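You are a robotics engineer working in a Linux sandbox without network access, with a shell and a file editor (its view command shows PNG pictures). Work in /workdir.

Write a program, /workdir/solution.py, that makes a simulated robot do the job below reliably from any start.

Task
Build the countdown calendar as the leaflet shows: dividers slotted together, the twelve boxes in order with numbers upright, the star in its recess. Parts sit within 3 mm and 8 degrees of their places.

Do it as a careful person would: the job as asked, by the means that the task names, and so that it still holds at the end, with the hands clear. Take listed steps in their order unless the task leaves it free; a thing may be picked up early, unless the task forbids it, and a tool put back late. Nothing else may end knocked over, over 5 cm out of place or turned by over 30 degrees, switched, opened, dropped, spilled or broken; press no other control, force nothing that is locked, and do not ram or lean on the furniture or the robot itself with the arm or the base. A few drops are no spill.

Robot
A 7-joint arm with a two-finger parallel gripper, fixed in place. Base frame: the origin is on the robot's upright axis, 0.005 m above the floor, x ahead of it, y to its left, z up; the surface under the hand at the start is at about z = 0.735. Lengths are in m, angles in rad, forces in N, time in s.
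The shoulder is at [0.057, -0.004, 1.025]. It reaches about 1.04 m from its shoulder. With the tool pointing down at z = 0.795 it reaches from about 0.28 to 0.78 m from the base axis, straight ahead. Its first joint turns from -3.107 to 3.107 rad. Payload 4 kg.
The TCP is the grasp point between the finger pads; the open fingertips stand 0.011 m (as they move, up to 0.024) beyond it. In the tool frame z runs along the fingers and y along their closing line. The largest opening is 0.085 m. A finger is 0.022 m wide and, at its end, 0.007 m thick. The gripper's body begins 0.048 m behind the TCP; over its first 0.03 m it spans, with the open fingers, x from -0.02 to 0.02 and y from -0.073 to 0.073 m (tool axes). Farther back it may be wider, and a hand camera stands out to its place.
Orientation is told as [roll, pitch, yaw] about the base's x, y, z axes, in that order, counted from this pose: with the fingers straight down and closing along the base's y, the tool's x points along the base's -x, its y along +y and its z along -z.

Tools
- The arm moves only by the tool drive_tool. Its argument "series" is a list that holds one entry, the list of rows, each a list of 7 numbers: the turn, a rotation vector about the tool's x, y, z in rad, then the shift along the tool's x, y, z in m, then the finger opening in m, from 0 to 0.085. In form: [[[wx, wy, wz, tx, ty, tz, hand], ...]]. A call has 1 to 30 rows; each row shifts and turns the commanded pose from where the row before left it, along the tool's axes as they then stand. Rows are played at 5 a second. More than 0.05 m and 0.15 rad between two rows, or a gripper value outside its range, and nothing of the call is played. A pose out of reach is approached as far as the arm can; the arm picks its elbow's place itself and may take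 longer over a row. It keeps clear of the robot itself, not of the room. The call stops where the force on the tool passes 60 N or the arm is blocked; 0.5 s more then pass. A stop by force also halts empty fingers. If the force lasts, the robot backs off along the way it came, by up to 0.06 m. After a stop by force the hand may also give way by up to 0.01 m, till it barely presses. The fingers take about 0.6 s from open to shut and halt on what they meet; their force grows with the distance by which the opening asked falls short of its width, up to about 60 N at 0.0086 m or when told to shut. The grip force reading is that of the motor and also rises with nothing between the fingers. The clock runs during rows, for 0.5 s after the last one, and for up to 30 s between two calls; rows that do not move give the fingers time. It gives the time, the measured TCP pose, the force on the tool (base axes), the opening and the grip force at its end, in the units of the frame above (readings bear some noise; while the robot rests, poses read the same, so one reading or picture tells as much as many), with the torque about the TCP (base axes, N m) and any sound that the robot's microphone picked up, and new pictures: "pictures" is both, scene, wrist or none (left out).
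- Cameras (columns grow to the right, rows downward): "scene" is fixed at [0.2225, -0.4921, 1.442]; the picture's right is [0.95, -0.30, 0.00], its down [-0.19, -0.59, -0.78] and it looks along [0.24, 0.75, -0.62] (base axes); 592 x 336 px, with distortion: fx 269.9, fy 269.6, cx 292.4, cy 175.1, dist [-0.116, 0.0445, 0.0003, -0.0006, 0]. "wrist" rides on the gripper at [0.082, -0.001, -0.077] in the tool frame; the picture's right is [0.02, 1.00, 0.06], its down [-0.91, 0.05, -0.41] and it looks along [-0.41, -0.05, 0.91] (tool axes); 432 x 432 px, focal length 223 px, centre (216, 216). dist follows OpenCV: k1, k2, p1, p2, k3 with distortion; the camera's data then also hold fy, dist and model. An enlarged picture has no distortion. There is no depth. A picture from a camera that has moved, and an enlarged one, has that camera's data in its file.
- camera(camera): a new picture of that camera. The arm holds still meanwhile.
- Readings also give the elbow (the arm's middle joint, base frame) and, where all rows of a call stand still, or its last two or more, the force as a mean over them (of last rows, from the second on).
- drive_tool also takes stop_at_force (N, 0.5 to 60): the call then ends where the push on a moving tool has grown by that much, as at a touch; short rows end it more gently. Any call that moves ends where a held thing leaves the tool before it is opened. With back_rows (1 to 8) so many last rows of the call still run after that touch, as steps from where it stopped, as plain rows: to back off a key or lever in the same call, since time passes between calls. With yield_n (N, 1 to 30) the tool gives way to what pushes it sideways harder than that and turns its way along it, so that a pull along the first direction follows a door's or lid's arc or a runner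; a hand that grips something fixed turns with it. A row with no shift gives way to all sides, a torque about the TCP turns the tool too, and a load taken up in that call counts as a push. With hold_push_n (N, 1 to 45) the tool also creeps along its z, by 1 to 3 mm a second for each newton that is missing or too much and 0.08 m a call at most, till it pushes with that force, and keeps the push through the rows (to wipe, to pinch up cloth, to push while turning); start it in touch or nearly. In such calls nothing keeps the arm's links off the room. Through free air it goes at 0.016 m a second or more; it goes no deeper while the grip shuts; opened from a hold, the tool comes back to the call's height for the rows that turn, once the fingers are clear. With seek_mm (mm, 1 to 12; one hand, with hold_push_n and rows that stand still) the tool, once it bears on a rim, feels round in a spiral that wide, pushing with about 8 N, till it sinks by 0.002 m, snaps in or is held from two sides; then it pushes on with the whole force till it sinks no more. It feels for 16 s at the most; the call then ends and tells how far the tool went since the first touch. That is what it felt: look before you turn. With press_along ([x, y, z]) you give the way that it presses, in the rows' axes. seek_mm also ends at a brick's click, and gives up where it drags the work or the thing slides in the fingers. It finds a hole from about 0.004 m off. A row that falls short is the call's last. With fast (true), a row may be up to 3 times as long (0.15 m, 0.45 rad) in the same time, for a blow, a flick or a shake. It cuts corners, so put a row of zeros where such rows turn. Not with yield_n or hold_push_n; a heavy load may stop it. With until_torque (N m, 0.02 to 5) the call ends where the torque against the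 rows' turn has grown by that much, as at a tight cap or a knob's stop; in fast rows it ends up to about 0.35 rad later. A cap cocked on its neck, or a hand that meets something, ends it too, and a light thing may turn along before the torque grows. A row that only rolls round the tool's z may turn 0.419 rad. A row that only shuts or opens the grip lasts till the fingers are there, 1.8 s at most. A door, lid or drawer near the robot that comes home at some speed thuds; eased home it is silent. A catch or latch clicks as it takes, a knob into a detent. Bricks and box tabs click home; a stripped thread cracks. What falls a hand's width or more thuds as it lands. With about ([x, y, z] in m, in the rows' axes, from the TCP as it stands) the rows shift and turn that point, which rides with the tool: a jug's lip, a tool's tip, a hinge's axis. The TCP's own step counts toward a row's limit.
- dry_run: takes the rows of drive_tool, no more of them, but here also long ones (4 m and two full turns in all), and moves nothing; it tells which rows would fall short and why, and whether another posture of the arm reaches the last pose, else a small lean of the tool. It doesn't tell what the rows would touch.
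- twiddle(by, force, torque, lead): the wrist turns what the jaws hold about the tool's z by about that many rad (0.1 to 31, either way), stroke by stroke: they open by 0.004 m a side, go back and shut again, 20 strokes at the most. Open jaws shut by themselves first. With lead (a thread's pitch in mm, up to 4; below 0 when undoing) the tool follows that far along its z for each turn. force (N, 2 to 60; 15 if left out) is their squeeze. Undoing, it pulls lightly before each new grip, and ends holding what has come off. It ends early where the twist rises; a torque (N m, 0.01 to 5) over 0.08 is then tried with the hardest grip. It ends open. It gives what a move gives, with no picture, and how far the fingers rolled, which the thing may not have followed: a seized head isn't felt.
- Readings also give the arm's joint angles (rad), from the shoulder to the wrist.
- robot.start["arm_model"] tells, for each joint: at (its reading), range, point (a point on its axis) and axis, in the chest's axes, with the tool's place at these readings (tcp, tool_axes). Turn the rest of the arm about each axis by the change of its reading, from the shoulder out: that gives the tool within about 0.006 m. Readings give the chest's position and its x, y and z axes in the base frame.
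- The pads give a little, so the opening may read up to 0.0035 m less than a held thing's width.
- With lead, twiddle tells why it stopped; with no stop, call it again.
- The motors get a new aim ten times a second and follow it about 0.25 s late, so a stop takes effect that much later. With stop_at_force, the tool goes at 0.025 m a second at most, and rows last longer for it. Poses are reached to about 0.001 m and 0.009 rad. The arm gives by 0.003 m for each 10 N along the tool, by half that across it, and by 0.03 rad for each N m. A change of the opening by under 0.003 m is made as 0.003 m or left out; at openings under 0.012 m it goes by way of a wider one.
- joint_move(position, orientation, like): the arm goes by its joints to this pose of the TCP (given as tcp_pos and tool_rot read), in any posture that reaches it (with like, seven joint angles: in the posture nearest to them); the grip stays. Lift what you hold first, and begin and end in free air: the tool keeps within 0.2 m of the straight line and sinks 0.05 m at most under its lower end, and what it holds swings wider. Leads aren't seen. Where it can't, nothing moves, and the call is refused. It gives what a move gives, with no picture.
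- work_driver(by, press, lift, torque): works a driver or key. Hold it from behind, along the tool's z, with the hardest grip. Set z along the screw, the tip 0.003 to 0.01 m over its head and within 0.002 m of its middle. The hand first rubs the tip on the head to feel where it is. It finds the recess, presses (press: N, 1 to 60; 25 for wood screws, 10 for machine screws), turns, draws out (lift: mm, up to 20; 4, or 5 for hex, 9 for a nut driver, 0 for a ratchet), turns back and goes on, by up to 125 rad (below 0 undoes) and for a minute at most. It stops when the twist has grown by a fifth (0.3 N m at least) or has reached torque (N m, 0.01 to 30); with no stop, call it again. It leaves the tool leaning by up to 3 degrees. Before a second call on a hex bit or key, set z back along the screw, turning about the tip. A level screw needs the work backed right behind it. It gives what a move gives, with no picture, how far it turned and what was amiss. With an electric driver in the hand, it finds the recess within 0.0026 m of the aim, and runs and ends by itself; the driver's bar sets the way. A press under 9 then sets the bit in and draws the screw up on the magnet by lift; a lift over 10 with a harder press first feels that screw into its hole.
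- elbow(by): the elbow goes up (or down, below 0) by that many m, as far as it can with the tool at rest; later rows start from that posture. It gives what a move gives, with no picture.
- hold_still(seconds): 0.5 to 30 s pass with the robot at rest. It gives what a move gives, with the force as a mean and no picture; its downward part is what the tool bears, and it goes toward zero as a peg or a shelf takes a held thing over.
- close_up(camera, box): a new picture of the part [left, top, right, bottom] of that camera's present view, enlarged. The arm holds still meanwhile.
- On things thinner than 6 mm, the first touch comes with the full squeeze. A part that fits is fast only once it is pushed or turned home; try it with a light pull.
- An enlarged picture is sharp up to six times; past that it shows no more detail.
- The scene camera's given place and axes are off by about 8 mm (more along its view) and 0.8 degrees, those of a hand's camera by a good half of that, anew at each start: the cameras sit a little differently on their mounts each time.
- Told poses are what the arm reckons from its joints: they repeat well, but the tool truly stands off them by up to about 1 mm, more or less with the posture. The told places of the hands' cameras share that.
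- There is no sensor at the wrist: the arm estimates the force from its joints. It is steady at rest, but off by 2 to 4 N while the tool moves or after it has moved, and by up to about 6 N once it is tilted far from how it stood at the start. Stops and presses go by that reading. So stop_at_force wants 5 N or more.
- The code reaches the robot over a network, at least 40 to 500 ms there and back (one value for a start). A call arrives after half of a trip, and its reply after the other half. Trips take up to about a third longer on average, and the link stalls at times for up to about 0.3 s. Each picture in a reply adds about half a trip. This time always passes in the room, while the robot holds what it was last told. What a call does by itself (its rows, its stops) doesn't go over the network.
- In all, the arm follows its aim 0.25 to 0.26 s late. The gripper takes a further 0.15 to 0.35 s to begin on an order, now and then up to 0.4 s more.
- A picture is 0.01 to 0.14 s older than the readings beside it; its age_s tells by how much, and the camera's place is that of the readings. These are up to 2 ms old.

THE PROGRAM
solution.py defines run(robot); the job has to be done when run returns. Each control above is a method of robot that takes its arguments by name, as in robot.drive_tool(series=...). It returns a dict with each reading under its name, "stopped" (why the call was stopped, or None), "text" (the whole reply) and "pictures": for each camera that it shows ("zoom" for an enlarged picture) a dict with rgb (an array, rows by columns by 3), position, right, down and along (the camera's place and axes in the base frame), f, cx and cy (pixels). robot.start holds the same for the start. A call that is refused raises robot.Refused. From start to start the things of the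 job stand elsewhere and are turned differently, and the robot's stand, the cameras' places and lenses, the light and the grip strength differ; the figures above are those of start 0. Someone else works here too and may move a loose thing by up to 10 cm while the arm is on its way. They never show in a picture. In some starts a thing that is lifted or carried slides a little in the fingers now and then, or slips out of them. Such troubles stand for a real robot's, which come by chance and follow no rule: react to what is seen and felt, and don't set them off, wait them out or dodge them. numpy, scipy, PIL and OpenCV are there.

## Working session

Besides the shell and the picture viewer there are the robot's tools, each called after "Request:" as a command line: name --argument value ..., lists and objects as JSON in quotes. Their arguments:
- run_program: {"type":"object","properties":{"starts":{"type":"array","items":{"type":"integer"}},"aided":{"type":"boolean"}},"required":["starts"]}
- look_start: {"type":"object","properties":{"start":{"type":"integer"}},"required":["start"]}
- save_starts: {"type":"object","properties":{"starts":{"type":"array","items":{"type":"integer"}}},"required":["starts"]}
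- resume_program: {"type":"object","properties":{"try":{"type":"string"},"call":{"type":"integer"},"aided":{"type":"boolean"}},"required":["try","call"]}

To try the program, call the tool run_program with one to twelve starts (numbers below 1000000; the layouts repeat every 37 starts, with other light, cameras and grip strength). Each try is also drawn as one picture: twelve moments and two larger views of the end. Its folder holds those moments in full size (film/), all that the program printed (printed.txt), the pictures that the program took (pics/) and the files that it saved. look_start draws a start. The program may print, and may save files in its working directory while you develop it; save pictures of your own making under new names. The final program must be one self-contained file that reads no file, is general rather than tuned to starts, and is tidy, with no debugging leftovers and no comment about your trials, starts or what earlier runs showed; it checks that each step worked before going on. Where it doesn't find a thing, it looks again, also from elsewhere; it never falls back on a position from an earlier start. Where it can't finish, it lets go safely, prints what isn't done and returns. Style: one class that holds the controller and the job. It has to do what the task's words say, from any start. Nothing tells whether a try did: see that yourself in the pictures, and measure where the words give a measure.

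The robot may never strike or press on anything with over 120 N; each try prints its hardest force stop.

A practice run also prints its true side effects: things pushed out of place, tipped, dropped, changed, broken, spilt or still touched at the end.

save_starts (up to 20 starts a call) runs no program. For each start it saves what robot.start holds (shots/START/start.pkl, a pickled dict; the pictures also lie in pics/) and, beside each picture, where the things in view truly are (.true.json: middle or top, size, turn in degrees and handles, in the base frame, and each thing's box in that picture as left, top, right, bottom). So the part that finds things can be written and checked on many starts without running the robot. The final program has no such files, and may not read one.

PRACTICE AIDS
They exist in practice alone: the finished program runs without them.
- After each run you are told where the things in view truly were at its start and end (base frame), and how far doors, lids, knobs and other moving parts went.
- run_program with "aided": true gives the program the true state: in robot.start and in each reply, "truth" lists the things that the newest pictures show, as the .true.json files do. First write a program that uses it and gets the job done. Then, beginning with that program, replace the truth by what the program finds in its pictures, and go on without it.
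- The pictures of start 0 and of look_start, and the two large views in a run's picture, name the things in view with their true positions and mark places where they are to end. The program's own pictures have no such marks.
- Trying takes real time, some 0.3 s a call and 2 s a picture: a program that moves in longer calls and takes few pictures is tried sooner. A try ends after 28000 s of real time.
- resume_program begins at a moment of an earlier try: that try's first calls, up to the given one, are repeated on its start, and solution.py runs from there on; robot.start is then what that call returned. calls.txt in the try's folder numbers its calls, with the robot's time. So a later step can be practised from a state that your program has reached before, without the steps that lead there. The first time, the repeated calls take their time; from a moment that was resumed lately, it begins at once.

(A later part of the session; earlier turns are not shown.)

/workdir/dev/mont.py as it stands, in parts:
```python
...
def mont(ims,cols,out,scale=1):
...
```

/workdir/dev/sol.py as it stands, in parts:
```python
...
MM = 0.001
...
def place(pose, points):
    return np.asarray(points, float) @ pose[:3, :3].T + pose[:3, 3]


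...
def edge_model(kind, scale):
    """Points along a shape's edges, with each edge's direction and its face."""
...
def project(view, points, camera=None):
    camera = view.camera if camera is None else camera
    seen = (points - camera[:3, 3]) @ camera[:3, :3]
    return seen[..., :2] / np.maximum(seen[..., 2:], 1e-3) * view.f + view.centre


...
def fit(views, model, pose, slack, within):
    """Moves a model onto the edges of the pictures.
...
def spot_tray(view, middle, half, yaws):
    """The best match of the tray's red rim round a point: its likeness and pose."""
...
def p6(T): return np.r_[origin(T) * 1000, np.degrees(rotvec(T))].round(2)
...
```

```bash
cd /workdir && cat src/a_head.py src/b_geometry.py src/c_vision.py
```

```text
"""Builds the countdown calendar: long dividers, short dividers, boxes 1 to 12, star.

Poses are 4 x 4 matrices in the base frame. Every part's own frame lies in the middle of
its top face, with z up. Sizes are those of a kit of scale 1; the scale is measured.
"""
from types import SimpleNamespace

import cv2
import numpy as np
from scipy.ndimage import gaussian_filter1d
from scipy.optimize import least_squares
from scipy.spatial.transform import Rotation

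MM = 0.001
UP = np.array([0.0, 0.0, 1.0])

# The robot.
DOWN = np.diag([-1.0, 1.0, -1.0, 1.0])
SHOULDER = np.array([0.06, 0.0, 1.025])
WRIST = 0.3095
REACH = 0.72
OPEN = 0.085
TABLE_GUESS = 0.74

# The kit. The tray's x runs along its rows and its y towards the gable.
PITCH = 44 * MM
TRAY_INNER = (86.7 * MM, 64.7 * MM)
TRAY_OUTER = (95.7 * MM, 73.7 * MM)
TRAY_APEX = 139.8 * MM
TRAY_HEIGHT = 34 * MM
RECESS_Y = 100.7 * MM
RECESS_RADII = (23.6 * MM, 13.5 * MM)
RECESS_DEPTH = 5 * MM
STAR_RADII = (22 * MM, 12.5 * MM)
STAR_HEIGHT = 18 * MM
BOX_HALF = 19.85 * MM
BOX_HEIGHT = 42 * MM
KNOB_RADIUS = 11 * MM
KNOB_HEIGHT = 12 * MM
DIVIDER_LENGTH = {"long": 180 * MM, "short": 136 * MM}
DIVIDER_HEIGHT = 30 * MM
DIVIDER_THICKNESS = 3 * MM
MAT_THICKNESS = 6 * MM


# ---------------------------------------------------------------- geometry

def shift(x, y, z):
    pose = np.eye(4)
    pose[:3, 3] = x, y, z
    return pose


def turn(x, y, z):
    pose = np.eye(4)
    pose[:3, :3] = cv2.Rodrigues(np.array([x, y, z], float))[0]
    return pose


def level(point, yaw):
    return shift(*point) @ turn(0, 0, yaw)


def turned_about(pose, point, rotvec):
    return shift(*point) @ turn(*rotvec) @ shift(*-np.asarray(point)) @ pose


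def inverse(pose):
    return np.linalg.inv(pose)


def place(pose, points):
    return np.asarray(points, float) @ pose[:3, :3].T + pose[:3, 3]


def origin(pose):
    return pose[:3, 3].copy()


def rotvec(pose):
    return Rotation.from_matrix(pose[:3, :3]).as_rotvec()


def norm(vector):
    return np.linalg.norm(vector, axis=-1)


def unit(vector):
    return vector / np.maximum(norm(vector), 1e-12)[..., None]


def wrap(angle, period=2 * np.pi):
    return (angle + period / 2) % period - period / 2


def tilt_of(pose):
    """The level rotation vector that takes the vertical to the pose's z."""
    return unit(np.cross(UP, pose[:3, 2])) * np.arccos(np.clip(pose[2, 2], -1, 1))


def yaw_of(pose):
    flat = turn(*-tilt_of(pose)) @ pose
    return np.arctan2(flat[1, 0], flat[0, 0])


def wrist_of(tool):
    """The wrist's centre, from the shoulder."""
    return place(tool, [0, 0, -WRIST]) - SHOULDER


def bearing(vector):
    return np.arctan2(vector[1], vector[0])


def twist_of(tool):
    """About how far the last joint stands from the middle of its range."""
    return wrap(yaw_of(tool @ DOWN) - bearing(wrist_of(tool)) + np.pi)


def in_reach(tool, rise=0.0):
    return norm(wrist_of(tool) + UP * rise) <= REACH


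def leaned(tool, pivot, rise=0.0):
    """The tool pose, leaned about the pivot no more than the arm's reach demands."""
    axis = unit(np.cross(pivot - SHOULDER, UP))
    for angle in np.arange(0, 0.9, 0.01):
        pose = turned_about(tool, pivot, axis * angle)
        if in_reach(pose, rise):
            break
    return pose


def fingertip(gap):
    """How far the fingertips stand beyond the TCP; they swing on links of 57 mm."""
    return np.sqrt(0.057 ** 2 - (gap / 2 - 0.006) ** 2) - 0.033


# ---------------------------------------------------------------- shapes
# A shape is a list of flat outlines, each running anticlockwise round its face.

def rectangle(half_x, half_y, z=0.0):
    return np.array([[-half_x, -half_y, z], [half_x, -half_y, z],
                     [half_x, half_y, z], [-half_x, half_y, z]])


def ring(radii, corners):
    angle = np.pi / 2 + np.arange(corners) * 2 * np.pi / corners
    radius = np.resize(radii, corners)
    return np.stack([radius * np.cos(angle), radius * np.sin(angle), 0 * angle], 1)


def prism(top, height):
    foot = top - UP * height
    sides = [np.array([top[i], top[i - 1], foot[i - 1], foot[i]]) for i in range(len(top))]
    return [top, foot[::-1], *sides]


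def tray_outlines():
    """The rim's outline, then its two holes."""
    house = np.insert(rectangle(*TRAY_OUTER), 3, [0, TRAY_APEX, 0], axis=0)
    return [house, rectangle(*TRAY_INNER)[::-1], ring(RECESS_RADII, 10)[::-1] + [0, RECESS_Y, 0]]


def outlines(kind):
    if kind == "tray":
        return tray_outlines()
    if kind == "star":
        return prism(ring(STAR_RADII, 10), STAR_HEIGHT)[:2]
    if kind == "box":
        lid = rectangle(BOX_HALF, BOX_HALF, -KNOB_HEIGHT)
        return [ring(KNOB_RADIUS, 36), *prism(lid, BOX_HEIGHT - KNOB_HEIGHT)]
    return prism(rectangle(DIVIDER_LENGTH[kind] / 2, DIVIDER_THICKNESS / 2), DIVIDER_HEIGHT)


def edge_model(kind, scale):
    """Points along a shape's edges, with each edge's direction and its face."""
    spacing = {"tray": 4 * MM, "star": 2 * MM}.get(kind, 3 * MM)
    rows = []
    for face, corners in enumerate(outlines(kind)):
        following = np.roll(corners, -1, axis=0)
        normal = unit(np.cross(corners, following).sum(0))
        if kind == "tray":
            face, normal = 0, UP
        for a, b in zip(corners, following):
            count = max(1, int(norm(b - a) / spacing) - 1)
            for share in np.arange(1, count + 1) / (count + 1):
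                rows.append([*(a + (b - a) * share) * scale, *unit(b - a), *normal, face])
    rows = np.array(rows)
    return SimpleNamespace(points=rows[:, :3], along=rows[:, 3:6], normals=rows[:, 6:9],
                           faces=rows[:, 9].astype(int))


# ---------------------------------------------------------------- pictures
# A view has a picture (rgb), the camera's pose, f and centre, and the mask of its fingers.

def project(view, points, camera=None):
    camera = view.camera if camera is None else camera
    seen = (points - camera[:3, 3]) @ camera[:3, :3]
    return seen[..., :2] / np.maximum(seen[..., 2:], 1e-3) * view.f + view.centre


def sample(image, pixels):
    flat = (pixels.reshape(len(pixels), -1, 2) - 0.5).clip(-9, 9999).astype(np.float32)
    values = cv2.remap(image, flat, None, cv2.INTER_LINEAR, borderMode=cv2.BORDER_REPLICATE)
    return values.reshape(pixels.shape[:-1] + image.shape[2:])


def shown(view, pixels, margin=2):
    """Which pixels lie in the picture and clear of the fingers."""
    size = np.array(view.rgb.shape[1::-1])
    inside = ((pixels > margin) & (pixels < size - margin)).all(-1)
    return inside & (sample(view.fingers, pixels) == 0)


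def grid(half_x, half_y, step):
    x, y = (np.arange(-round(half / step), round(half / step) + 1) * step
            for half in (half_x, half_y))
    return np.stack([*np.meshgrid(x, -y), np.zeros((len(y), len(x)))], -1)


def plan_view(view, points):
    """The picture's colours at a grid of points, and which of them it shows."""
    pixels = project(view, points)
    return sample(view.rgb, pixels), shown(view, pixels)


def stencil(shape, yaw, half, step):
    """A shape's outlines, turned and filled, on grid(half, half, step)."""
    middle = round(half / step)
    image = np.zeros((2 * middle + 1,) * 2, np.uint8)
    corners = [place(turn(0, 0, yaw), outline)[:, :2] * [1, -1] / step + middle
               for outline in shape]
    cv2.fillPoly(image, [np.int32(c * 16) for c in corners], 255, cv2.LINE_AA, 4)
    return image.astype(np.float32) / 255


def tint(rgb, weights):
    """A colour contrast that hardly depends on the brightness."""
    return (np.log(rgb + 12) @ np.float32(weights)).astype(np.float32)


def find_edges(view, model, pose, span):
    """Looks across each visible edge of the model, span pixels either way."""
    points = place(pose, model.points)
    pixels = project(view, points)
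    along = unit(project(view, place(pose, model.points + model.along * 1e-4)) - pixels)
    facing = (unit(origin(view.camera) - points) * (model.normals @ pose[:3, :3].T)).sum(1)
    index = np.flatnonzero((facing > 0.2) & shown(view, pixels, 4))
    if len(index) < 8:
        return None
    pixels, along, faces = pixels[index], along[index], model.faces[index]
    outward = along[:, ::-1] * [-1, 1]
    offsets = np.arange(-span - 4, span + 4.01, 0.5)
    lines = pixels[:, None] + outward[:, None] * offsets[:, None]
    colours = np.mean([sample(view.rgb, lines + k * along[:, None]) for k in (-1.5, 0, 1.5)], 0)
    slope = 2 * norm(gaussian_filter1d(colours, 1.5, axis=1, order=1))
    merit = np.sqrt(slope)
    inner = (offsets > -4 - span / 2) & (offsets < -1)
    for face in set(faces):
        own = colours[faces == face]
        usual = np.median(own[:, inner], axis=(0, 1))
        merit[faces == face] *= np.roll(1 / (1 + (norm(own - usual) / 30) ** 2), 4, axis=1)
    merit *= (slope >= np.roll(slope, 1, 1)) & (slope > np.roll(slope, -1, 1))
    merit *= (abs(offsets) <= span) * (1 - 0.3 * (offsets / span) ** 2) * shown(view, lines)
    best, row = merit.argmax(1), np.arange(len(index))
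    before, peak, after = (slope[row, best + k] for k in (-1, 0, 1))
    offset = offsets[best] + 0.25 * (before - after) / np.minimum(before - 2 * peak + after, -1e-6)
    good = (merit[row, best] > 0.5) & (peak > 3)
    return SimpleNamespace(view=view, sought=index, index=index[good], outward=outward[good],
                           pixels=(pixels + outward * offset[:, None])[good])


def edge_errors(edges, points, camera=None):
    miss = project(edges.view, points[edges.index], camera) - edges.pixels
    return (miss * edges.outward).sum(1)


def fit(views, model, pose, slack, within):
    """Moves a model onto the edges of the pictures.

    slack is the doubt about the given pose (three shifts and three turns, in its own axes) and
    within how far off its edges are sought. The score is the share of edges that were met.
    """
    def moved(x):
        change = x * slack
        return pose @ shift(*change[:3]) @ turn(*change[3:])

    def errors(x):
        points = place(moved(x), model.points)
        return np.concatenate([edge_errors(edges, points) for edges in found])

    slack, x = np.array(slack), np.zeros(6)
    density = np.mean([view.f / norm(origin(view.camera) - origin(pose)) for view in views])
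    close = max(0.8, 0.25 * MM * density)
    for span in np.maximum(within * density * np.array([1, 0.7, 0.4, 0.2, 0]), 2.5 * close):
        found = [find_edges(view, model, moved(x), span) for view in views]
        found = [edges for edges in found if edges and len(edges.index)]
        if not found:
            return SimpleNamespace(pose=pose, score=0.0, edges=[], met=np.zeros(0, int))
        for width in span * np.array([1, 0.5, 0.3, 0.2, 0.2]):
            miss = errors(x)
            slopes = np.stack([errors(x + step) - miss for step in np.eye(6) * 0.01], 1) / 0.01
            weighted = slopes.T / (1 + (miss / width) ** 2) / close ** 2
            x = x - np.linalg.solve(weighted @ slopes + np.eye(6), weighted @ miss + x)
    met = np.concatenate([edges.index for edges in found])[abs(errors(x)) < close]
    score = len(met) / sum(len(edges.sought) for edges in found)
    return SimpleNamespace(pose=moved(x), score=score, edges=found, met=met)


def spot_tray(view, middle, half, yaws):
    """The best match of the tray's red rim round a point: its likeness and pose."""
    step = 3 * MM
    points = grid(half, half, step) + middle
    rgb, seen = plan_view(view, points)
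    red = np.clip((tint(rgb, [1, -1.5, 0.5]) - 0.3) * 4, 0, 1) * seen
    best = (0.0, None)
    for yaw in yaws:
        rim = stencil([0.96 * outline for outline in tray_outlines()], yaw, 0.16, step)
        pattern = rim - cv2.GaussianBlur(rim, (0, 0), 5)
        match = cv2.filter2D(red, -1, pattern / (pattern * rim).sum())
        at = np.unravel_index(match.argmax(), match.shape)
        if match[at] > best[0]:
            best = (match[at], level(points[at], yaw))
    return best
```

```bash
cd /workdir && cat src/e_control.py dev/build.sh dev/hook.py dev/x_survey.py dev/mont.py
```

```text
class CalendarBuilder:
    """The controller and the job."""

    def __init__(self, robot):
        self.robot = robot
        self.read(robot.start)
        self.aim = self.tool
        self.gap = OPEN
        self.mount = inverse(self.tool) @ self.told_camera(robot.start["pictures"]["wrist"])
        self.mount_error = np.eye(4)
        self.scale = 0.96
        self.tray = None

    # ------------------------------------------------------------ moving

    def read(self, reply):
        self.reading = reply
        rotation = Rotation.from_euler("xyz", reply["tool_rot"]).as_rotvec()
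        self.tool = shift(*reply["tcp_pos"]) @ turn(*rotation) @ DOWN

    def play(self, poses, **options):
        """Drives through the poses, one to a row. False if the arm didn't get there."""
        for first in range(0, len(poses), 30):
            rows = []
            for pose in poses[first:first + 30]:
                step = inverse(self.aim) @ pose
                row = np.round([*rotvec(step), *origin(step), self.gap], 4)
                self.aim = self.aim @ shift(*row[3:6]) @ turn(*row[:3])
                rows.append(row.tolist())
            self.read(self.robot.drive_tool(series=[rows], **options))
            miss = inverse(self.aim) @ self.tool
            if self.reading["stopped"] or norm(origin(miss)) > 5 * MM or norm(rotvec(miss)) > 0.04:
                self.aim = self.tool
                return False
        return True

    def line(self, start, goal, step=0.045):
        """Poses from start to goal; the hand turns the way that its last joint allows."""
        a, b = start @ DOWN, goal @ DOWN
        joint = self.reading["joint angles"][6]
        joint += wrap(twist_of(start) - twist_of(self.tool))
        swing = wrap(bearing(wrist_of(goal)) - bearing(wrist_of(start)))
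        wanted = twist_of(goal) - joint + swing
        spin = wanted + wrap(yaw_of(b) - yaw_of(a) - wanted)
        lean, way = tilt_of(b) - tilt_of(a), origin(b) - origin(a)
        count = int(max(norm(way) / step, (abs(spin) + norm(lean)) / 0.145)) + 1
        return [shift(*origin(a) + way * share) @ turn(*tilt_of(a) + lean * share)
                @ turn(0, 0, yaw_of(a) + spin * share) @ DOWN
                for share in np.arange(1, count + 1) / count]

    def move(self, *goals, step=0.045):
        """Moves through free air by way of the goals and comes to rest."""
        poses = [self.aim]
        for goal in goals:
            poses += self.line(poses[-1], goal, step)
        if not self.play(poses[1:] + poses[-1:]):
            return False
        miss = inverse(self.aim) @ self.tool
        self.aim = self.aim @ shift(*origin(miss) * 0.2) @ turn(*rotvec(miss) * 0.2)
        return True

    def travel(self, goal):
        """Goes to the goal over everything that stands on the table."""
        safe = TABLE_GUESS + 0.2 if self.tray is None else self.tray[2, 3] + 0.075
        for _ in range(3):
            over = [shift(0, 0, safe - pose[2, 3]) @ pose
                    for pose in (self.aim, goal) if pose[2, 3] < safe - 2 * MM]
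            if self.move(*over, goal):
                return
        raise RuntimeError("the arm doesn't get to where it should")

    def grip(self, gap):
        """Opens or shuts the fingers and gives the opening that they reach."""
        self.gap = float(np.clip(gap, 0, OPEN))
        self.play([self.aim] * 2)
        return self.reading["finger_gap"]

    # ------------------------------------------------------------ looking

    @staticmethod
    def told_camera(picture):
        camera = shift(*picture["position"])
        axes = np.stack([picture["right"], picture["down"], picture["along"]], 1)
        camera[:3, :3] = Rotation.from_matrix(axes).as_matrix()
        return camera

    def view_of(self, picture, on_hand=True):
        told = self.told_camera(picture)
        view = SimpleNamespace(
            rgb=np.asarray(picture["rgb"], np.float32), f=picture["f"], told=told, camera=told,
            centre=np.array([picture["cx"], picture["cy"]]), tool=told @ inverse(self.mount),
            fingers=np.zeros(picture["rgb"].shape[:2], np.uint8))
        if on_hand:
            view.camera = told @ self.mount_error
            pad = self.reading["finger_gap"] / 2
            tip = fingertip(2 * pad)
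            blocks = [(0.0115, pad - 0.0004, pad + 0.0075, tip + 0.0007, tip - 0.04),
                      (0.009, pad, pad + 0.015, tip - 0.003, tip - 0.04),
                      (0.016, pad - 0.001, pad + 0.034, tip - 0.035, tip - 0.055),
                      (0.021, 0.0, 0.075, tip - 0.047, -0.06)]
            for half, inner, outer, low, high in blocks:
                for side in (-1, 1):
                    corners = [[x, side * y, z] for x in (-half, half)
                               for y in (inner, outer) for z in (low, high)]
                    pixels = np.int32(project(view, place(view.tool, corners)))
                    cv2.fillConvexPoly(view.fingers, cv2.convexHull(pixels), 255)
        return view

    def picture(self, points=None, margin=0.0):
        """A view from the hand's camera: all of it, or enlarged round the points."""
        lens = self.robot.start["pictures"]["wrist"]
        size = np.array(lens["rgb"].shape[1::-1])
        if points is not None:
            seen = place(inverse(self.tool @ self.mount @ self.mount_error), np.atleast_2d(points))
            zoom = lens["f"] / np.maximum(seen[:, 2:], 0.02)
            centre = [lens["cx"], lens["cy"]]
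            low = np.clip(((seen[:, :2] - margin) * zoom + centre).min(0), 0, size)
            high = np.clip(((seen[:, :2] + margin) * zoom + centre).max(0), 0, size)
            side = int(max(*(high - low), size.min() / 6))
            if side < 0.95 * size.min():
                left, top = np.clip((low + high - side) / 2, 0, size - side).astype(int).tolist()
                reply = self.robot.close_up(camera="wrist", box=[left, top, left + side, top + side])
                return self.view_of(reply["pictures"]["zoom"])
        return self.view_of(self.robot.camera(camera="wrist")["pictures"]["wrist"])

    def viewpoint(self, point, distance, twist, tilt=0.0):
        """A tool pose that has the point that far under the camera, tilted across the arm."""
        outward = unit((point - SHOULDER) * [1, 1, 0])
        tool = turn(*outward * tilt) @ turn(0, 0, bearing(outward) - np.pi + twist) @ DOWN
        target = origin(self.mount) + distance * unit(np.array([-0.17, 0, 1]))
        return leaned(shift(*point) @ tool @ shift(*-target), point)

    # ------------------------------------------------------------ the tray

    def sight_tray(self, view, guess, yaws):
        likeness, pose = spot_tray(view, origin(guess), 0.3, yaws)
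        if likeness < 0.3:
            return None
        slack = [0.01, 0.01, 0.02, 0.01, 0.01, 0.1]
        found = fit([view], edge_model("tray", self.scale), pose, slack, 8 * MM)
        found = fit([view], edge_model("tray", self.scale), found.pose, slack, 4 * MM)
        return found if found.score > 0.55 else None

    def first_views(self):
        """Views in which to seek the tray: those at hand, then a sweep over the table."""
        yield self.view_of(self.robot.start["pictures"]["wrist"])
        height, width = self.robot.start["pictures"]["scene"]["rgb"].shape[:2]
        reply = self.robot.close_up(camera="scene", box=[0, 0, width, height])
        yield self.view_of(reply["pictures"]["zoom"], on_hand=False)
        ahead = bearing(origin(self.tool))
        for angle in ahead + np.array([0, 0.5, -0.5, 1, -1, 1.5, -1.5]):
            point = np.array([0.55 * np.cos(angle), 0.55 * np.sin(angle), TABLE_GUESS])
            self.travel(self.viewpoint(point, 0.45, np.pi / 2))
            yield self.picture()

    def find_tray(self):
        yaws = np.radians(np.arange(0, 360, 6))
        for view in self.first_views():
            likeness, guess = spot_tray(view, [0.2, 0.2, TABLE_GUESS + 0.04], 0.75, yaws)
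            if likeness > 0.35:
                self.travel(self.viewpoint(origin(guess), 0.36, np.pi / 2))
                found = self.sight_tray(self.picture(origin(guess), 0.18), guess, yaws)
                if found:
                    return found
        raise RuntimeError("the tray is nowhere to be seen")

    def calibrate(self):
        """Measures the tray's pose, the kit's scale and how the camera truly sits on the hand."""
        sights = [self.find_tray()]
        guess = level(origin(sights[0].pose), yaw_of(sights[0].pose))
        corners = place(guess, tray_outlines()[0])
        for twist, tilt in ((2.1, 0), (1.57, -0.45), (1.2, 0.5), (0, 0), (-1.2, -0.5), (-2.0, 0)):
            self.travel(self.viewpoint(corners.mean(0), 0.24, twist, tilt))
            sights.append(self.sight_tray(self.picture(corners, 0.02), guess, [yaw_of(guess)]))
        found = [sight.edges[0] for sight in sights if sight]
        if len(found) < 5:
            raise RuntimeError("the tray can't be measured")
        model = edge_model("tray", 1.0)

        def errors(x):
            points = place(level(x[:3], x[3]), model.points * x[4])
            error = shift(*x[5:8]) @ turn(*x[8:])
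            misses = [edge_errors(edges, points, edges.view.told @ error) for edges in found]
            return np.concatenate([*misses, x[5:] * 100])

        x = [*origin(guess), yaw_of(guess), self.scale, 0, 0, 0, 0, 0, 0]
        x = least_squares(errors, x, x_scale=MM).x
        x = least_squares(errors, x, loss="soft_l1", f_scale=0.7, x_scale=MM).x
        self.tray, self.scale = level(x[:3], x[3]), x[4]
        self.mount_error = shift(*x[5:8]) @ turn(*x[8:])
        self.mat = x[2] - TRAY_HEIGHT * self.scale
        log("calib", x, [s and round(s.score, 2) for s in sights], np.median(abs(errors(x))))  #DEV
        self.models = {kind: edge_model(kind, self.scale)
                       for kind in ("tray", "long", "short", "box", "star")}
#!/bin/bash
# build.sh            -> final (no DEV lines);  build.sh dev [extra.py] -> with hook
cd /workdir
if [ "$1" = dev ]; then cat src/*.py dev/hook.py $2 > solution.py; else cat src/*.py | grep -v '#DEV' > solution.py; fi
cat src/*.py dev/hook.py > dev/sol.py
python3 -c "import ast;ast.parse(open('solution.py').read())" && wc -l solution.py


# ---- dev hook
import pickle as _pk, traceback as _tb, time as _tm
np.set_printoptions(precision=4, suppress=True, linewidth=200)
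_LOG = []; _REC = []; _VIEWS = []; _STATE = {}
def log(*a):
    _LOG.append(f"[{len(_REC)}] " + " ".join(f"{x:.4g}" if isinstance(x, (float, np.floating)) else str(x) for x in a))
def p6(T): return np.r_[origin(T) * 1000, np.degrees(rotvec(T))].round(2)
class _Rec:
    def __init__(s, r): s.r = r; s.start = r.start; s.Refused = r.Refused
    def __getattr__(s, n):
        def f(**k):
            o = getattr(s.r, n)(**k)
            q = dict(o); q["pictures"] = {c: {a: b for a, b in p.items() if a != "rgb"} for c, p in o.get("pictures", {}).items()}
            _REC.append((n, k, q))
            if o.get("stopped"): log("STOP", o["stopped"][:90], o.get("force"), o.get("finger_gap"))
            for key in o:
                if key not in _KEYS: log("KEY", key, o[key])
            return o
        return f
_KEYS = {'stopped', 'text', 'clock', 'tcp_pos', 'tool_rot', 'force', 'wrist_torque', 'finger_gap', 'grasp_force', 'joint angles', 'elbow', "joints allow a turn about the tool's z of", 'chest position', 'chest axes', 'pictures', 'taken', 'truth'}
class _K(set):
    def __contains__(s, k): return set.__contains__(s, k) or 'times; it has' in k or k.startswith('stopped in')
_KEYS = _K(_KEYS)
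_view_of = CalendarBuilder.view_of
def _vo(self, picture, on_hand=True):
    import sys
    v = _view_of(self, picture, on_hand); fr = sys._getframe(1); names = []
    while fr and len(names) < 5: names.append(fr.f_code.co_name); fr = fr.f_back
    v.call = len(_REC)
    _VIEWS.append(dict(call=len(_REC), by=names, f=v.f, told=v.told, camera=v.camera, centre=v.centre, tool=v.tool, gap=self.reading["finger_gap"], fingers=cv2.imencode(".png", v.fingers)[1], sum=int(picture["rgb"].sum())))
    return v
CalendarBuilder.view_of = _vo
def run(robot):
    b = CalendarBuilder(_Rec(robot)); t0 = _tm.time()
    try:
        _main(b)
    except Exception:
        log(_tb.format_exc()); print(_tb.format_exc()[-600:])
    finally:
        log("real time", _tm.time() - t0, "cpu", _tm.process_time())
        open("log.txt", "w").write("\n".join(_LOG) + "\n")
        _pk.dump(dict(rec=_REC, views=_VIEWS, state={k: v for k, v in vars(b).items() if k in ("tray", "scale", "mount", "mount_error", "mat")}, extra=_STATE), open("rec.pkl", "wb"))
def _main(b): b.run()
def _main(b):
    b.calibrate()
    for u in (-0.38,-0.19,0,0.19,0.38):
        P=place(b.tray,[u,0,0]); tw=wrap(yaw_of(b.tray)-bearing(P-SHOULDER)+np.pi)
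        b.travel(b.viewpoint(P,0.3,tw)); log(u,tw,b.reading['joint angles'],tilt_of(b.tool@DOWN))
        b.picture()
        for v in (-0.11,0.11): b.picture(place(b.tray,[u,v,0]),0.125)
    P=place(b.tray,[0,0.3,0.06]); t=b.viewpoint(P,0.3,1.57); t=shift(*P)@turn(*b.tray[:3,0]*0.8)@turn(0,0,yaw_of(b.tray))@DOWN@shift(-0.03,0,-0.25)
    b.travel(t); b.picture(P,0.2)
import sys,cv2,numpy as np
def mont(ims,cols,out,scale=1):
    h=max(i.shape[0] for i in ims); w=max(i.shape[1] for i in ims)
    rows=(len(ims)+cols-1)//cols
    M=np.zeros((rows*h,cols*w,3),np.uint8)
    for k,i in enumerate(ims):
        if i.ndim==2: i=np.dstack([i]*3)
        M[k//cols*h:k//cols*h+i.shape[0],k%cols*w:k%cols*w+i.shape[1]]=i
    if scale!=1: M=cv2.resize(M,None,fx=scale,fy=scale,interpolation=cv2.INTER_AREA if scale<1 else cv2.INTER_CUBIC)
    cv2.imwrite(out,M)
if __name__=='__main__':
    cols=int(sys.argv[1]); rot=sys.argv[2]=='r'; sc=float(sys.argv[3])
    ims=[cv2.imread(f) for f in sys.argv[4:]]
    if rot: ims=[i[::-1,::-1] for i in ims]
    mont(ims,cols,'/workdir/view/m.png',sc)
```

```bash
cd /workdir && for d in runs/010_*; do echo == $d; grep -E "calib|Error|real time" -A1 $d/log.txt | cut -c1-260; done; ls runs/010_start0 runs/010_start0/pics; cat runs/010_start8/log.txt
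```

```text
== runs/010_start0
[14] calib [ 0.5171  0.1821  0.7731 -1.3988  0.9394 -0.0059  0.      0.0007  0.0042  0.0068 -0.0006] [0.98, 0.98, 0.99, 0.96, 0.97, 0.98, 0.98] 0.157
[15] -0.38 0.7857 [0.812, 1.011, -0.55, 0.469, 0.466, 1.721, 0.696] [-0.002  -0.0004  0.    ]
--
[36] real time 32.62 cpu 2.334
== runs/010_start1
[15] calib [ 0.3753  0.4248  0.7783 -0.8168  0.9485  0.0034  0.0007  0.0045  0.0128  0.0094  0.0058] [0.97, 0.95, 0.96, 0.97, 0.98, 0.97, 0.97] 0.1629
[16] -0.38 0.8324 [1.346, 1.052, -0.737, 0.396, 0.644, 1.747, 0.712] [ 0.0346 -0.0032  0.    ]
--
[37] real time 34.29 cpu 3.4
== runs/010_start15
[14] calib [ 0.2926  0.4067  0.7769 -0.6245  0.9937 -0.0004 -0.0001 -0.002   0.0024  0.0029 -0.008 ] [0.96, 0.95, 0.97, 0.96, 0.96, 0.93, 0.97] 0.2168
[15] -0.38 0.8265 [1.644, 0.792, -0.044, 0.84, 0.033, 1.51, 0.838] [ 0.0004 -0.0028  0.    ]
--
[36] real time 28.41 cpu 2.252
== runs/010_start19
[14] calib [ 0.492   0.4028  0.784  -0.8635  0.9289  0.002   0.0041  0.0042 -0.0022  0.001  -0.0008] [0.97, 0.97, 0.97, 0.99, 0.98, 0.98, 0.97] 0.2509
[15] -0.38 0.9688 [1.356, 0.997, 0.396, 0.414, -0.339, 1.689, 1.079] [ 0.0649 -0.0222  0.    ]
--
[36] real time 30.87 cpu 2.315
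== runs/010_start21
[15] calib [ 0.4299  0.521   0.7829 -0.6035  0.9945  0.0001  0.0068  0.0031 -0.0028 -0.0039 -0.0061] [0.97, 0.98, 0.99, 0.97, 0.98, 0.98, 0.98] 0.2103
[16] -0.38 1.045 [1.295, 1.08, -0.979, 0.433, 0.864, 1.684, 0.885] [ 0.1097 -0.0061  0.    ]
--
[37] real time 31.25 cpu 3.422
== runs/010_start22
    b.calibrate()
    ~~~~~~~~~~~^^
  File "solution.py", line 504, in calibrate
    raise RuntimeError("the tray can't be measured")
RuntimeError: the tray can't be measured

[21] real time 25.68 cpu 5.489
== runs/010_start23
[14] calib [ 0.2085  0.474   0.7865 -0.5647  0.9703 -0.0006  0.0023 -0.0078  0.0057  0.0037  0.0003] [0.99, 0.96, 0.96, 0.97, 0.96, 0.99, 0.96] 0.1922
[15] -0.38 0.7568 [1.738, 0.979, -0.258, 0.438, 0.215, 1.71, 0.728] [ 0.0247  0.0092 -0.    ]
--
[36] real time 30.37 cpu 2.289
== runs/010_start32
[15] calib [ 0.3626  0.5302  0.7696 -0.5405  0.9542 -0.0019  0.0014  0.0004 -0.0081 -0.0013 -0.0075] [0.99, 0.98, 0.98, 0.98, 0.97, 0.99, 0.98] 0.1712
[16] -0.38 0.9983 [1.592, 0.991, 0.124, 0.456, -0.11, 1.613, 1.065] [ 0.0857  0.0011 -0.    ]
--
[37] real time 34.19 cpu 3.365
== runs/010_start35
[14] calib [ 0.4505  0.3761  0.7675 -0.8276  0.9459 -0.0021  0.0018  0.0089  0.0014 -0.0082  0.0047] [0.99, 0.98, 0.98, 0.97, 0.97, 0.99, 0.97] 0.1364
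[15] -0.38 0.9438 [1.429, 0.916, 0.3, 0.637, -0.23, 1.607, 1.063] [-0.001  -0.0063  0.    ]
--
[36] real time 31.17 cpu 2.478
== runs/010_start5
[14] calib [ 0.3613  0.392   0.7728 -0.7572  0.9508 -0.0022  0.0009  0.0064  0.0013 -0.0058  0.0084] [0.99, 0.96, 0.97, 0.96, 0.96, 0.98, 0.95] 0.2656
[15] -0.38 0.8521 [1.576, 0.843, 0.229, 0.749, -0.166, 1.56, 0.965] [ 0.0015 -0.0042  0.    ]
--
[36] real time 36.13 cpu 2.288
== runs/010_start6
[14] calib [ 0.4245  0.402   0.7769 -0.9786  0.9908 -0.0047 -0.0032  0.0038  0.0008  0.0055  0.0156] [0.99, 0.96, 0.98, 0.98, 0.98, 0.98, 0.97] 0.2365
[15] -0.38 0.8016 [1.375, 0.977, 0.195, 0.471, -0.171, 1.6, 0.88] [ 0.0989 -0.021   0.    ]
--
[36] real time 31.36 cpu 2.259
== runs/010_start8
    b.calibrate()
    ~~~~~~~~~~~^^
  File "solution.py", line 496, in calibrate
    sights = [self.find_tray()]
--
    raise RuntimeError("the arm doesn't get to where it should")
RuntimeError: the arm doesn't get to where it should

[18] real time 31.1 cpu 8.178
runs/010_start0:
calls.txt
film
film.png
log.txt
pics
printed.txt
rec.pkl
solution.py

runs/010_start0/pics:
000_scene.json
000_scene.png
000_wrist.json
000_wrist.png
002_zoom.json
002_zoom.png
005_zoom.json
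005_zoom.png
007_zoom.json
007_zoom.png
010_zoom.json
010_zoom.png
012_zoom.json
012_zoom.png
015_zoom.json
015_zoom.png
017_zoom.json
017_zoom.png
020_wrist.json
020_wrist.png
021_zoom.json
021_zoom.png
022_zoom.json
022_zoom.png
024_wrist.json
024_wrist.png
025_zoom.json
025_zoom.png
026_zoom.json
026_zoom.png
028_wrist.json
028_wrist.png
030_zoom.json
030_zoom.png
031_zoom.json
031_zoom.png
033_wrist.json
033_wrist.png
034_zoom.json
034_zoom.png
035_zoom.json
035_zoom.png
038_wrist.json
038_wrist.png
039_zoom.json
039_zoom.png
040_zoom.json
040_zoom.png
042_zoom.json
042_zoom.png
[16] KEY out of reach, approached as far as the arm can row 14 (row 14: the arm would meet the robot's body; short by 0.033 m and 0.087 rad)
[17] KEY out of reach, approached as far as the arm can row 1 (row 1: the arm would meet the robot's body; short by 0.041 m and 0.105 rad)
[18] KEY out of reach, approached as far as the arm can row 1 (row 1: the arm would meet the robot's body; short by 0.043 m and 0.105 rad)
[18] Traceback (most recent call last):
  File "solution.py", line 559, in run
    _main(b)
    ~~~~~^^^
  File "solution.py", line 568, in _main
    b.calibrate()
    ~~~~~~~~~~~^^
  File "solution.py", line 496, in calibrate
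    sights = [self.find_tray()]
              ~~~~~~~~~~~~~~^^
  File "solution.py", line 485, in find_tray
    for view in self.first_views():
                ~~~~~~~~~~~~~~~~^^
  File "solution.py", line 480, in first_views
    self.travel(self.viewpoint(point, 0.45, np.pi / 2))
    ~~~~~~~~~~~^^^^^^^^^^^^^^^^^^^^^^^^^^^^^^^^^^^^^^^^
  File "solution.py", line 397, in travel
    raise RuntimeError("the arm doesn't get to where it should")
RuntimeError: the arm doesn't get to where it should

[18] real time 31.1 cpu 8.178
```

```bash
cd /workdir && fs=""; for k in 0 1 5 15 19 21 23 32 35 6; do fs="$fs $(ls runs/010_start$k/pics/*.png | tail -1)"; done; python3 dev/mont.py 4 r 1 $fs
```

```text
(no output)
```

View /workdir/view/m.png

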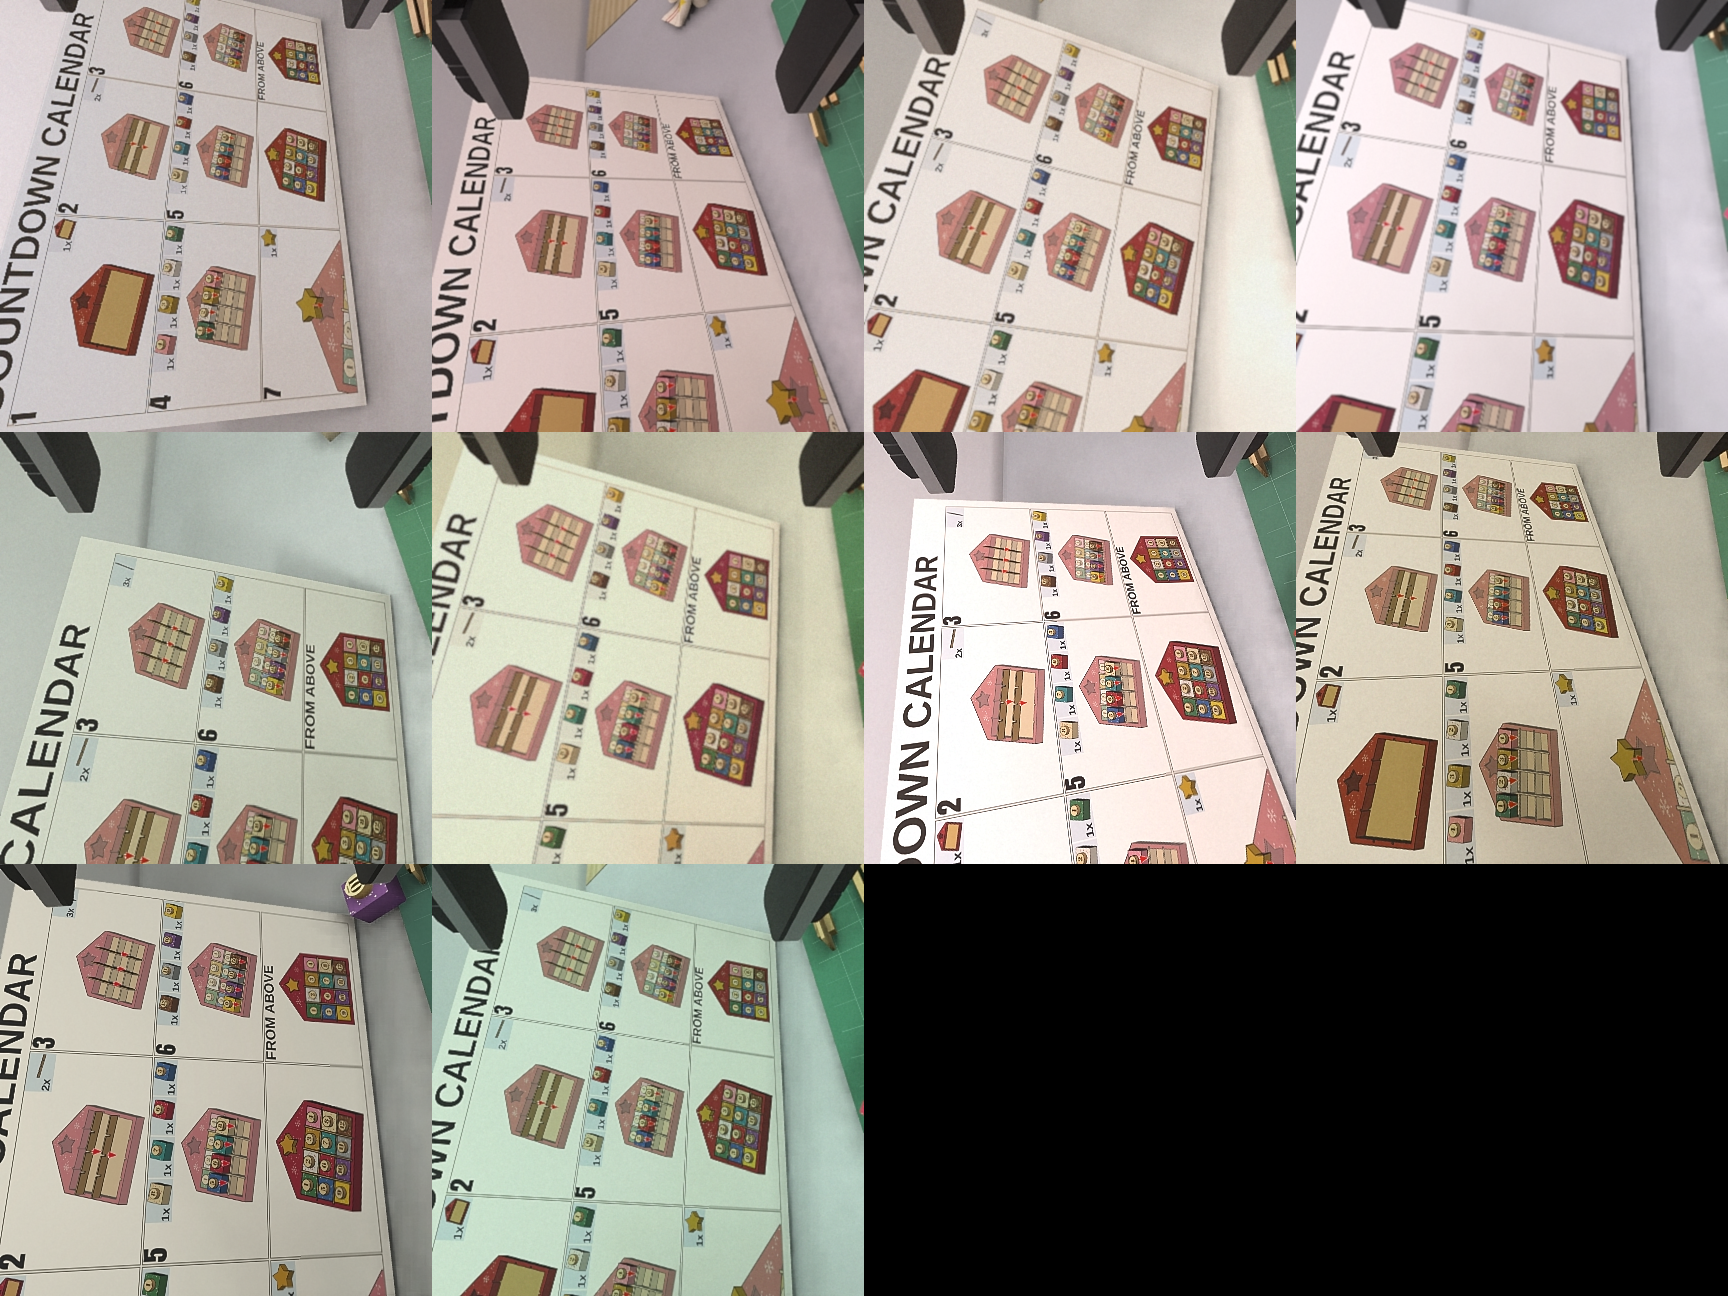

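```bash
cd /workdir; ls runs/010_start8/pics/*.png runs/010_start22/pics/*.png | tr '\n' ' '; python3 dev/mont.py 6 n 0.55 $(ls runs/010_start8/pics/*.png | head -6) $(ls runs/010_start22/pics/*.png | head -12)
```

```text
runs/010_start22/pics/000_scene.png runs/010_start22/pics/000_wrist.png runs/010_start22/pics/001_zoom.png runs/010_start22/pics/003_zoom.png runs/010_start22/pics/006_wrist.png runs/010_start22/pics/008_wrist.png runs/010_start22/pics/011_zoom.png runs/010_start22/pics/013_zoom.png runs/010_start22/pics/015_zoom.png runs/010_start22/pics/018_zoom.png runs/010_start22/pics/021_zoom.png runs/010_start22/pics/023_zoom.png runs/010_start22/pics/026_zoom.png runs/010_start8/pics/000_scene.png runs/010_start8/pics/000_wrist.png runs/010_start8/pics/001_zoom.png runs/010_start8/pics/003_zoom.png runs/010_start8/pics/006_wrist.png runs/010_start8/pics/009_wrist.png runs/010_start8/pics/011_zoom.png runs/010_start8/pics/014_wrist.png runs/010_start8/pics/017_wrist.png runs/010_start8/pics/020_wrist.png 
```

View /workdir/view/m.png

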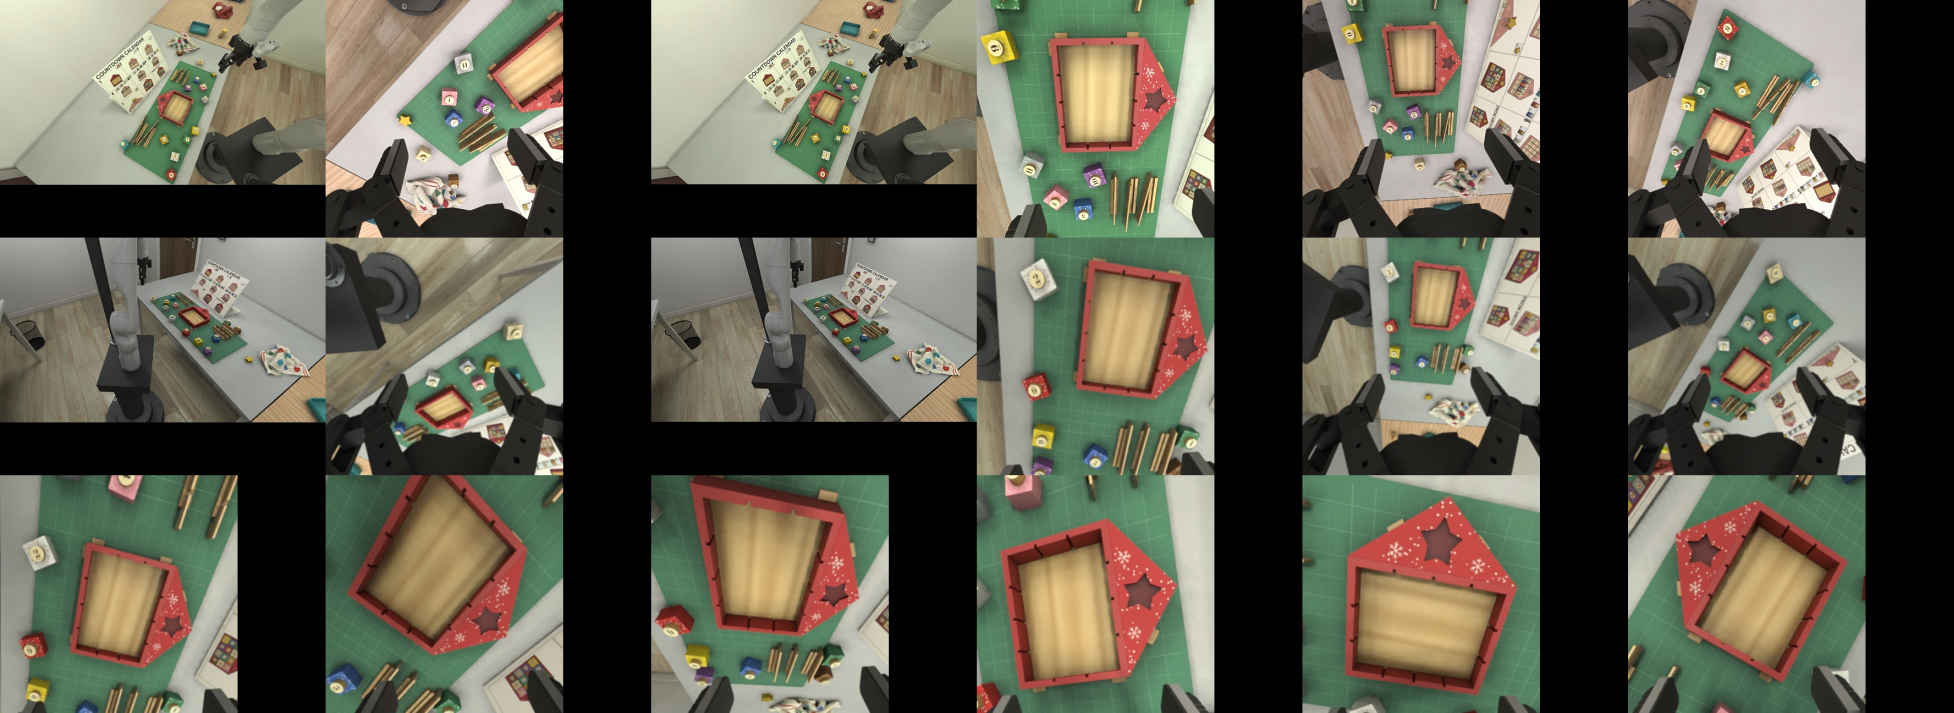

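```bash
cd /workdir && cat > dev/load.py <<'E'
import sys,glob,pickle,cv2,numpy as np,json,os
sys.path.insert(0,'/workdir/dev')
import sol
from sol import *
from mont import mont
def load(d):
    R=pickle.load(open(d+'/rec.pkl','rb'))
    files={}
    cache=d+'/sums.json'
    if os.path.exists(cache): files={int(k):v for k,v in json.load(open(cache)).items()}
    else:
        for f in sorted(glob.glob(d+'/pics/*.png')): files[int(cv2.imread(f).sum())]=f
        json.dump(files,open(cache,'w'))
    vs=[]
    for m in R['views']:
        v=V(**m); v.file=files.get(m['sum']); v._fp=v.__dict__.pop('fingers'); vs.append(v)
    return R,vs
class V(SimpleNamespace):
    def __getattr__(s,n):
        if n=='rgb': s.rgb=cv2.imread(s.file)[...,::-1].astype(np.float32); return s.rgb
        if n=='fingers': s.fingers=cv2.imdecode(s._fp,0); return s.fingers
        raise AttributeError(n)
def bgr(rgb): return np.ascontiguousarray(np.clip(rgb,0,255).astype(np.uint8)[...,::-1])
def draw(v,pts,im=None,col=(255,255,0),z=2):
    if im is None: im=cv2.resize(bgr(v.rgb),None,fx=z,fy=z,interpolation=cv2.INTER_CUBIC)
    for p in project(v,np.atleast_2d(pts)): cv2.circle(im,tuple(np.int32(np.clip(p*z-0.5,-9e3,9e3)*16)),16,col,-1,cv2.LINE_AA,4)
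    return im
E
cat > /tmp/t.py <<'E'
import sys; sys.path.insert(0,'dev')
from load import *
ims=[]
for k,idx in ((8,[2]),(22,[2,5,6])):
    R,vs=load(f'runs/010_start{k}')
    for i in idx:
        v=vs[i]; yaws=np.radians(np.arange(0,360,6))
        l,g=spot_tray(v,[0.3,0.3,0.78],0.5,yaws)
        m=edge_model('tray',0.96)
        slack=[0.01,0.01,0.02,0.01,0.01,0.1]
        f=fit([v],m,g,slack,8*MM); f2=fit([v],m,f.pose,slack,4*MM)
        print(k,v.file,l,p6(g),f.score,p6(f.pose),f2.score,p6(f2.pose))
        im=draw(v,place(g,m.points)); ims.append(draw(v,place(f2.pose,m.points),im,(0,255,255)))
mont(ims,2,'view/m.png',0.7)
E
python3 /tmp/t.py
```

```text
8 runs/010_start8/pics/003_zoom.png 0.32203034 [414. 324. 780.   0.   0. -54.] 0.4349112426035503 [407.14 323.71 781.06  -0.01   0.28 -52.61] 0.4378698224852071 [407.17 323.71 781.09  -0.04   0.39 -52.62]
22 runs/010_start22/pics/003_zoom.png 0.34333742 [417. 402. 780.   0.   0. -60.] 0.17857142857142858 [416.28 403.27 766.74  -0.24   0.21 -62.95] 0.17261904761904762 [416.22 403.12 766.99  -0.56   0.41 -63.08]
22 runs/010_start22/pics/011_zoom.png 0.35459977 [423. 414. 780.   0.   0. -60.] 0.47633136094674555 [424.98 413.37 771.91  -0.3    0.71 -58.21] 0.47337278106508873 [424.86 413.7  772.48  -0.46   0.92 -58.18]
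22 runs/010_start22/pics/013_zoom.png 0.3124198 [411. 408. 780.   0.   0. -60.] 0.3333333333333333 [408.35 409.36 775.92   0.52  -0.09 -57.97] 0.3246268656716418 [408.68 408.91 775.66   0.26   0.   -57.94]
```

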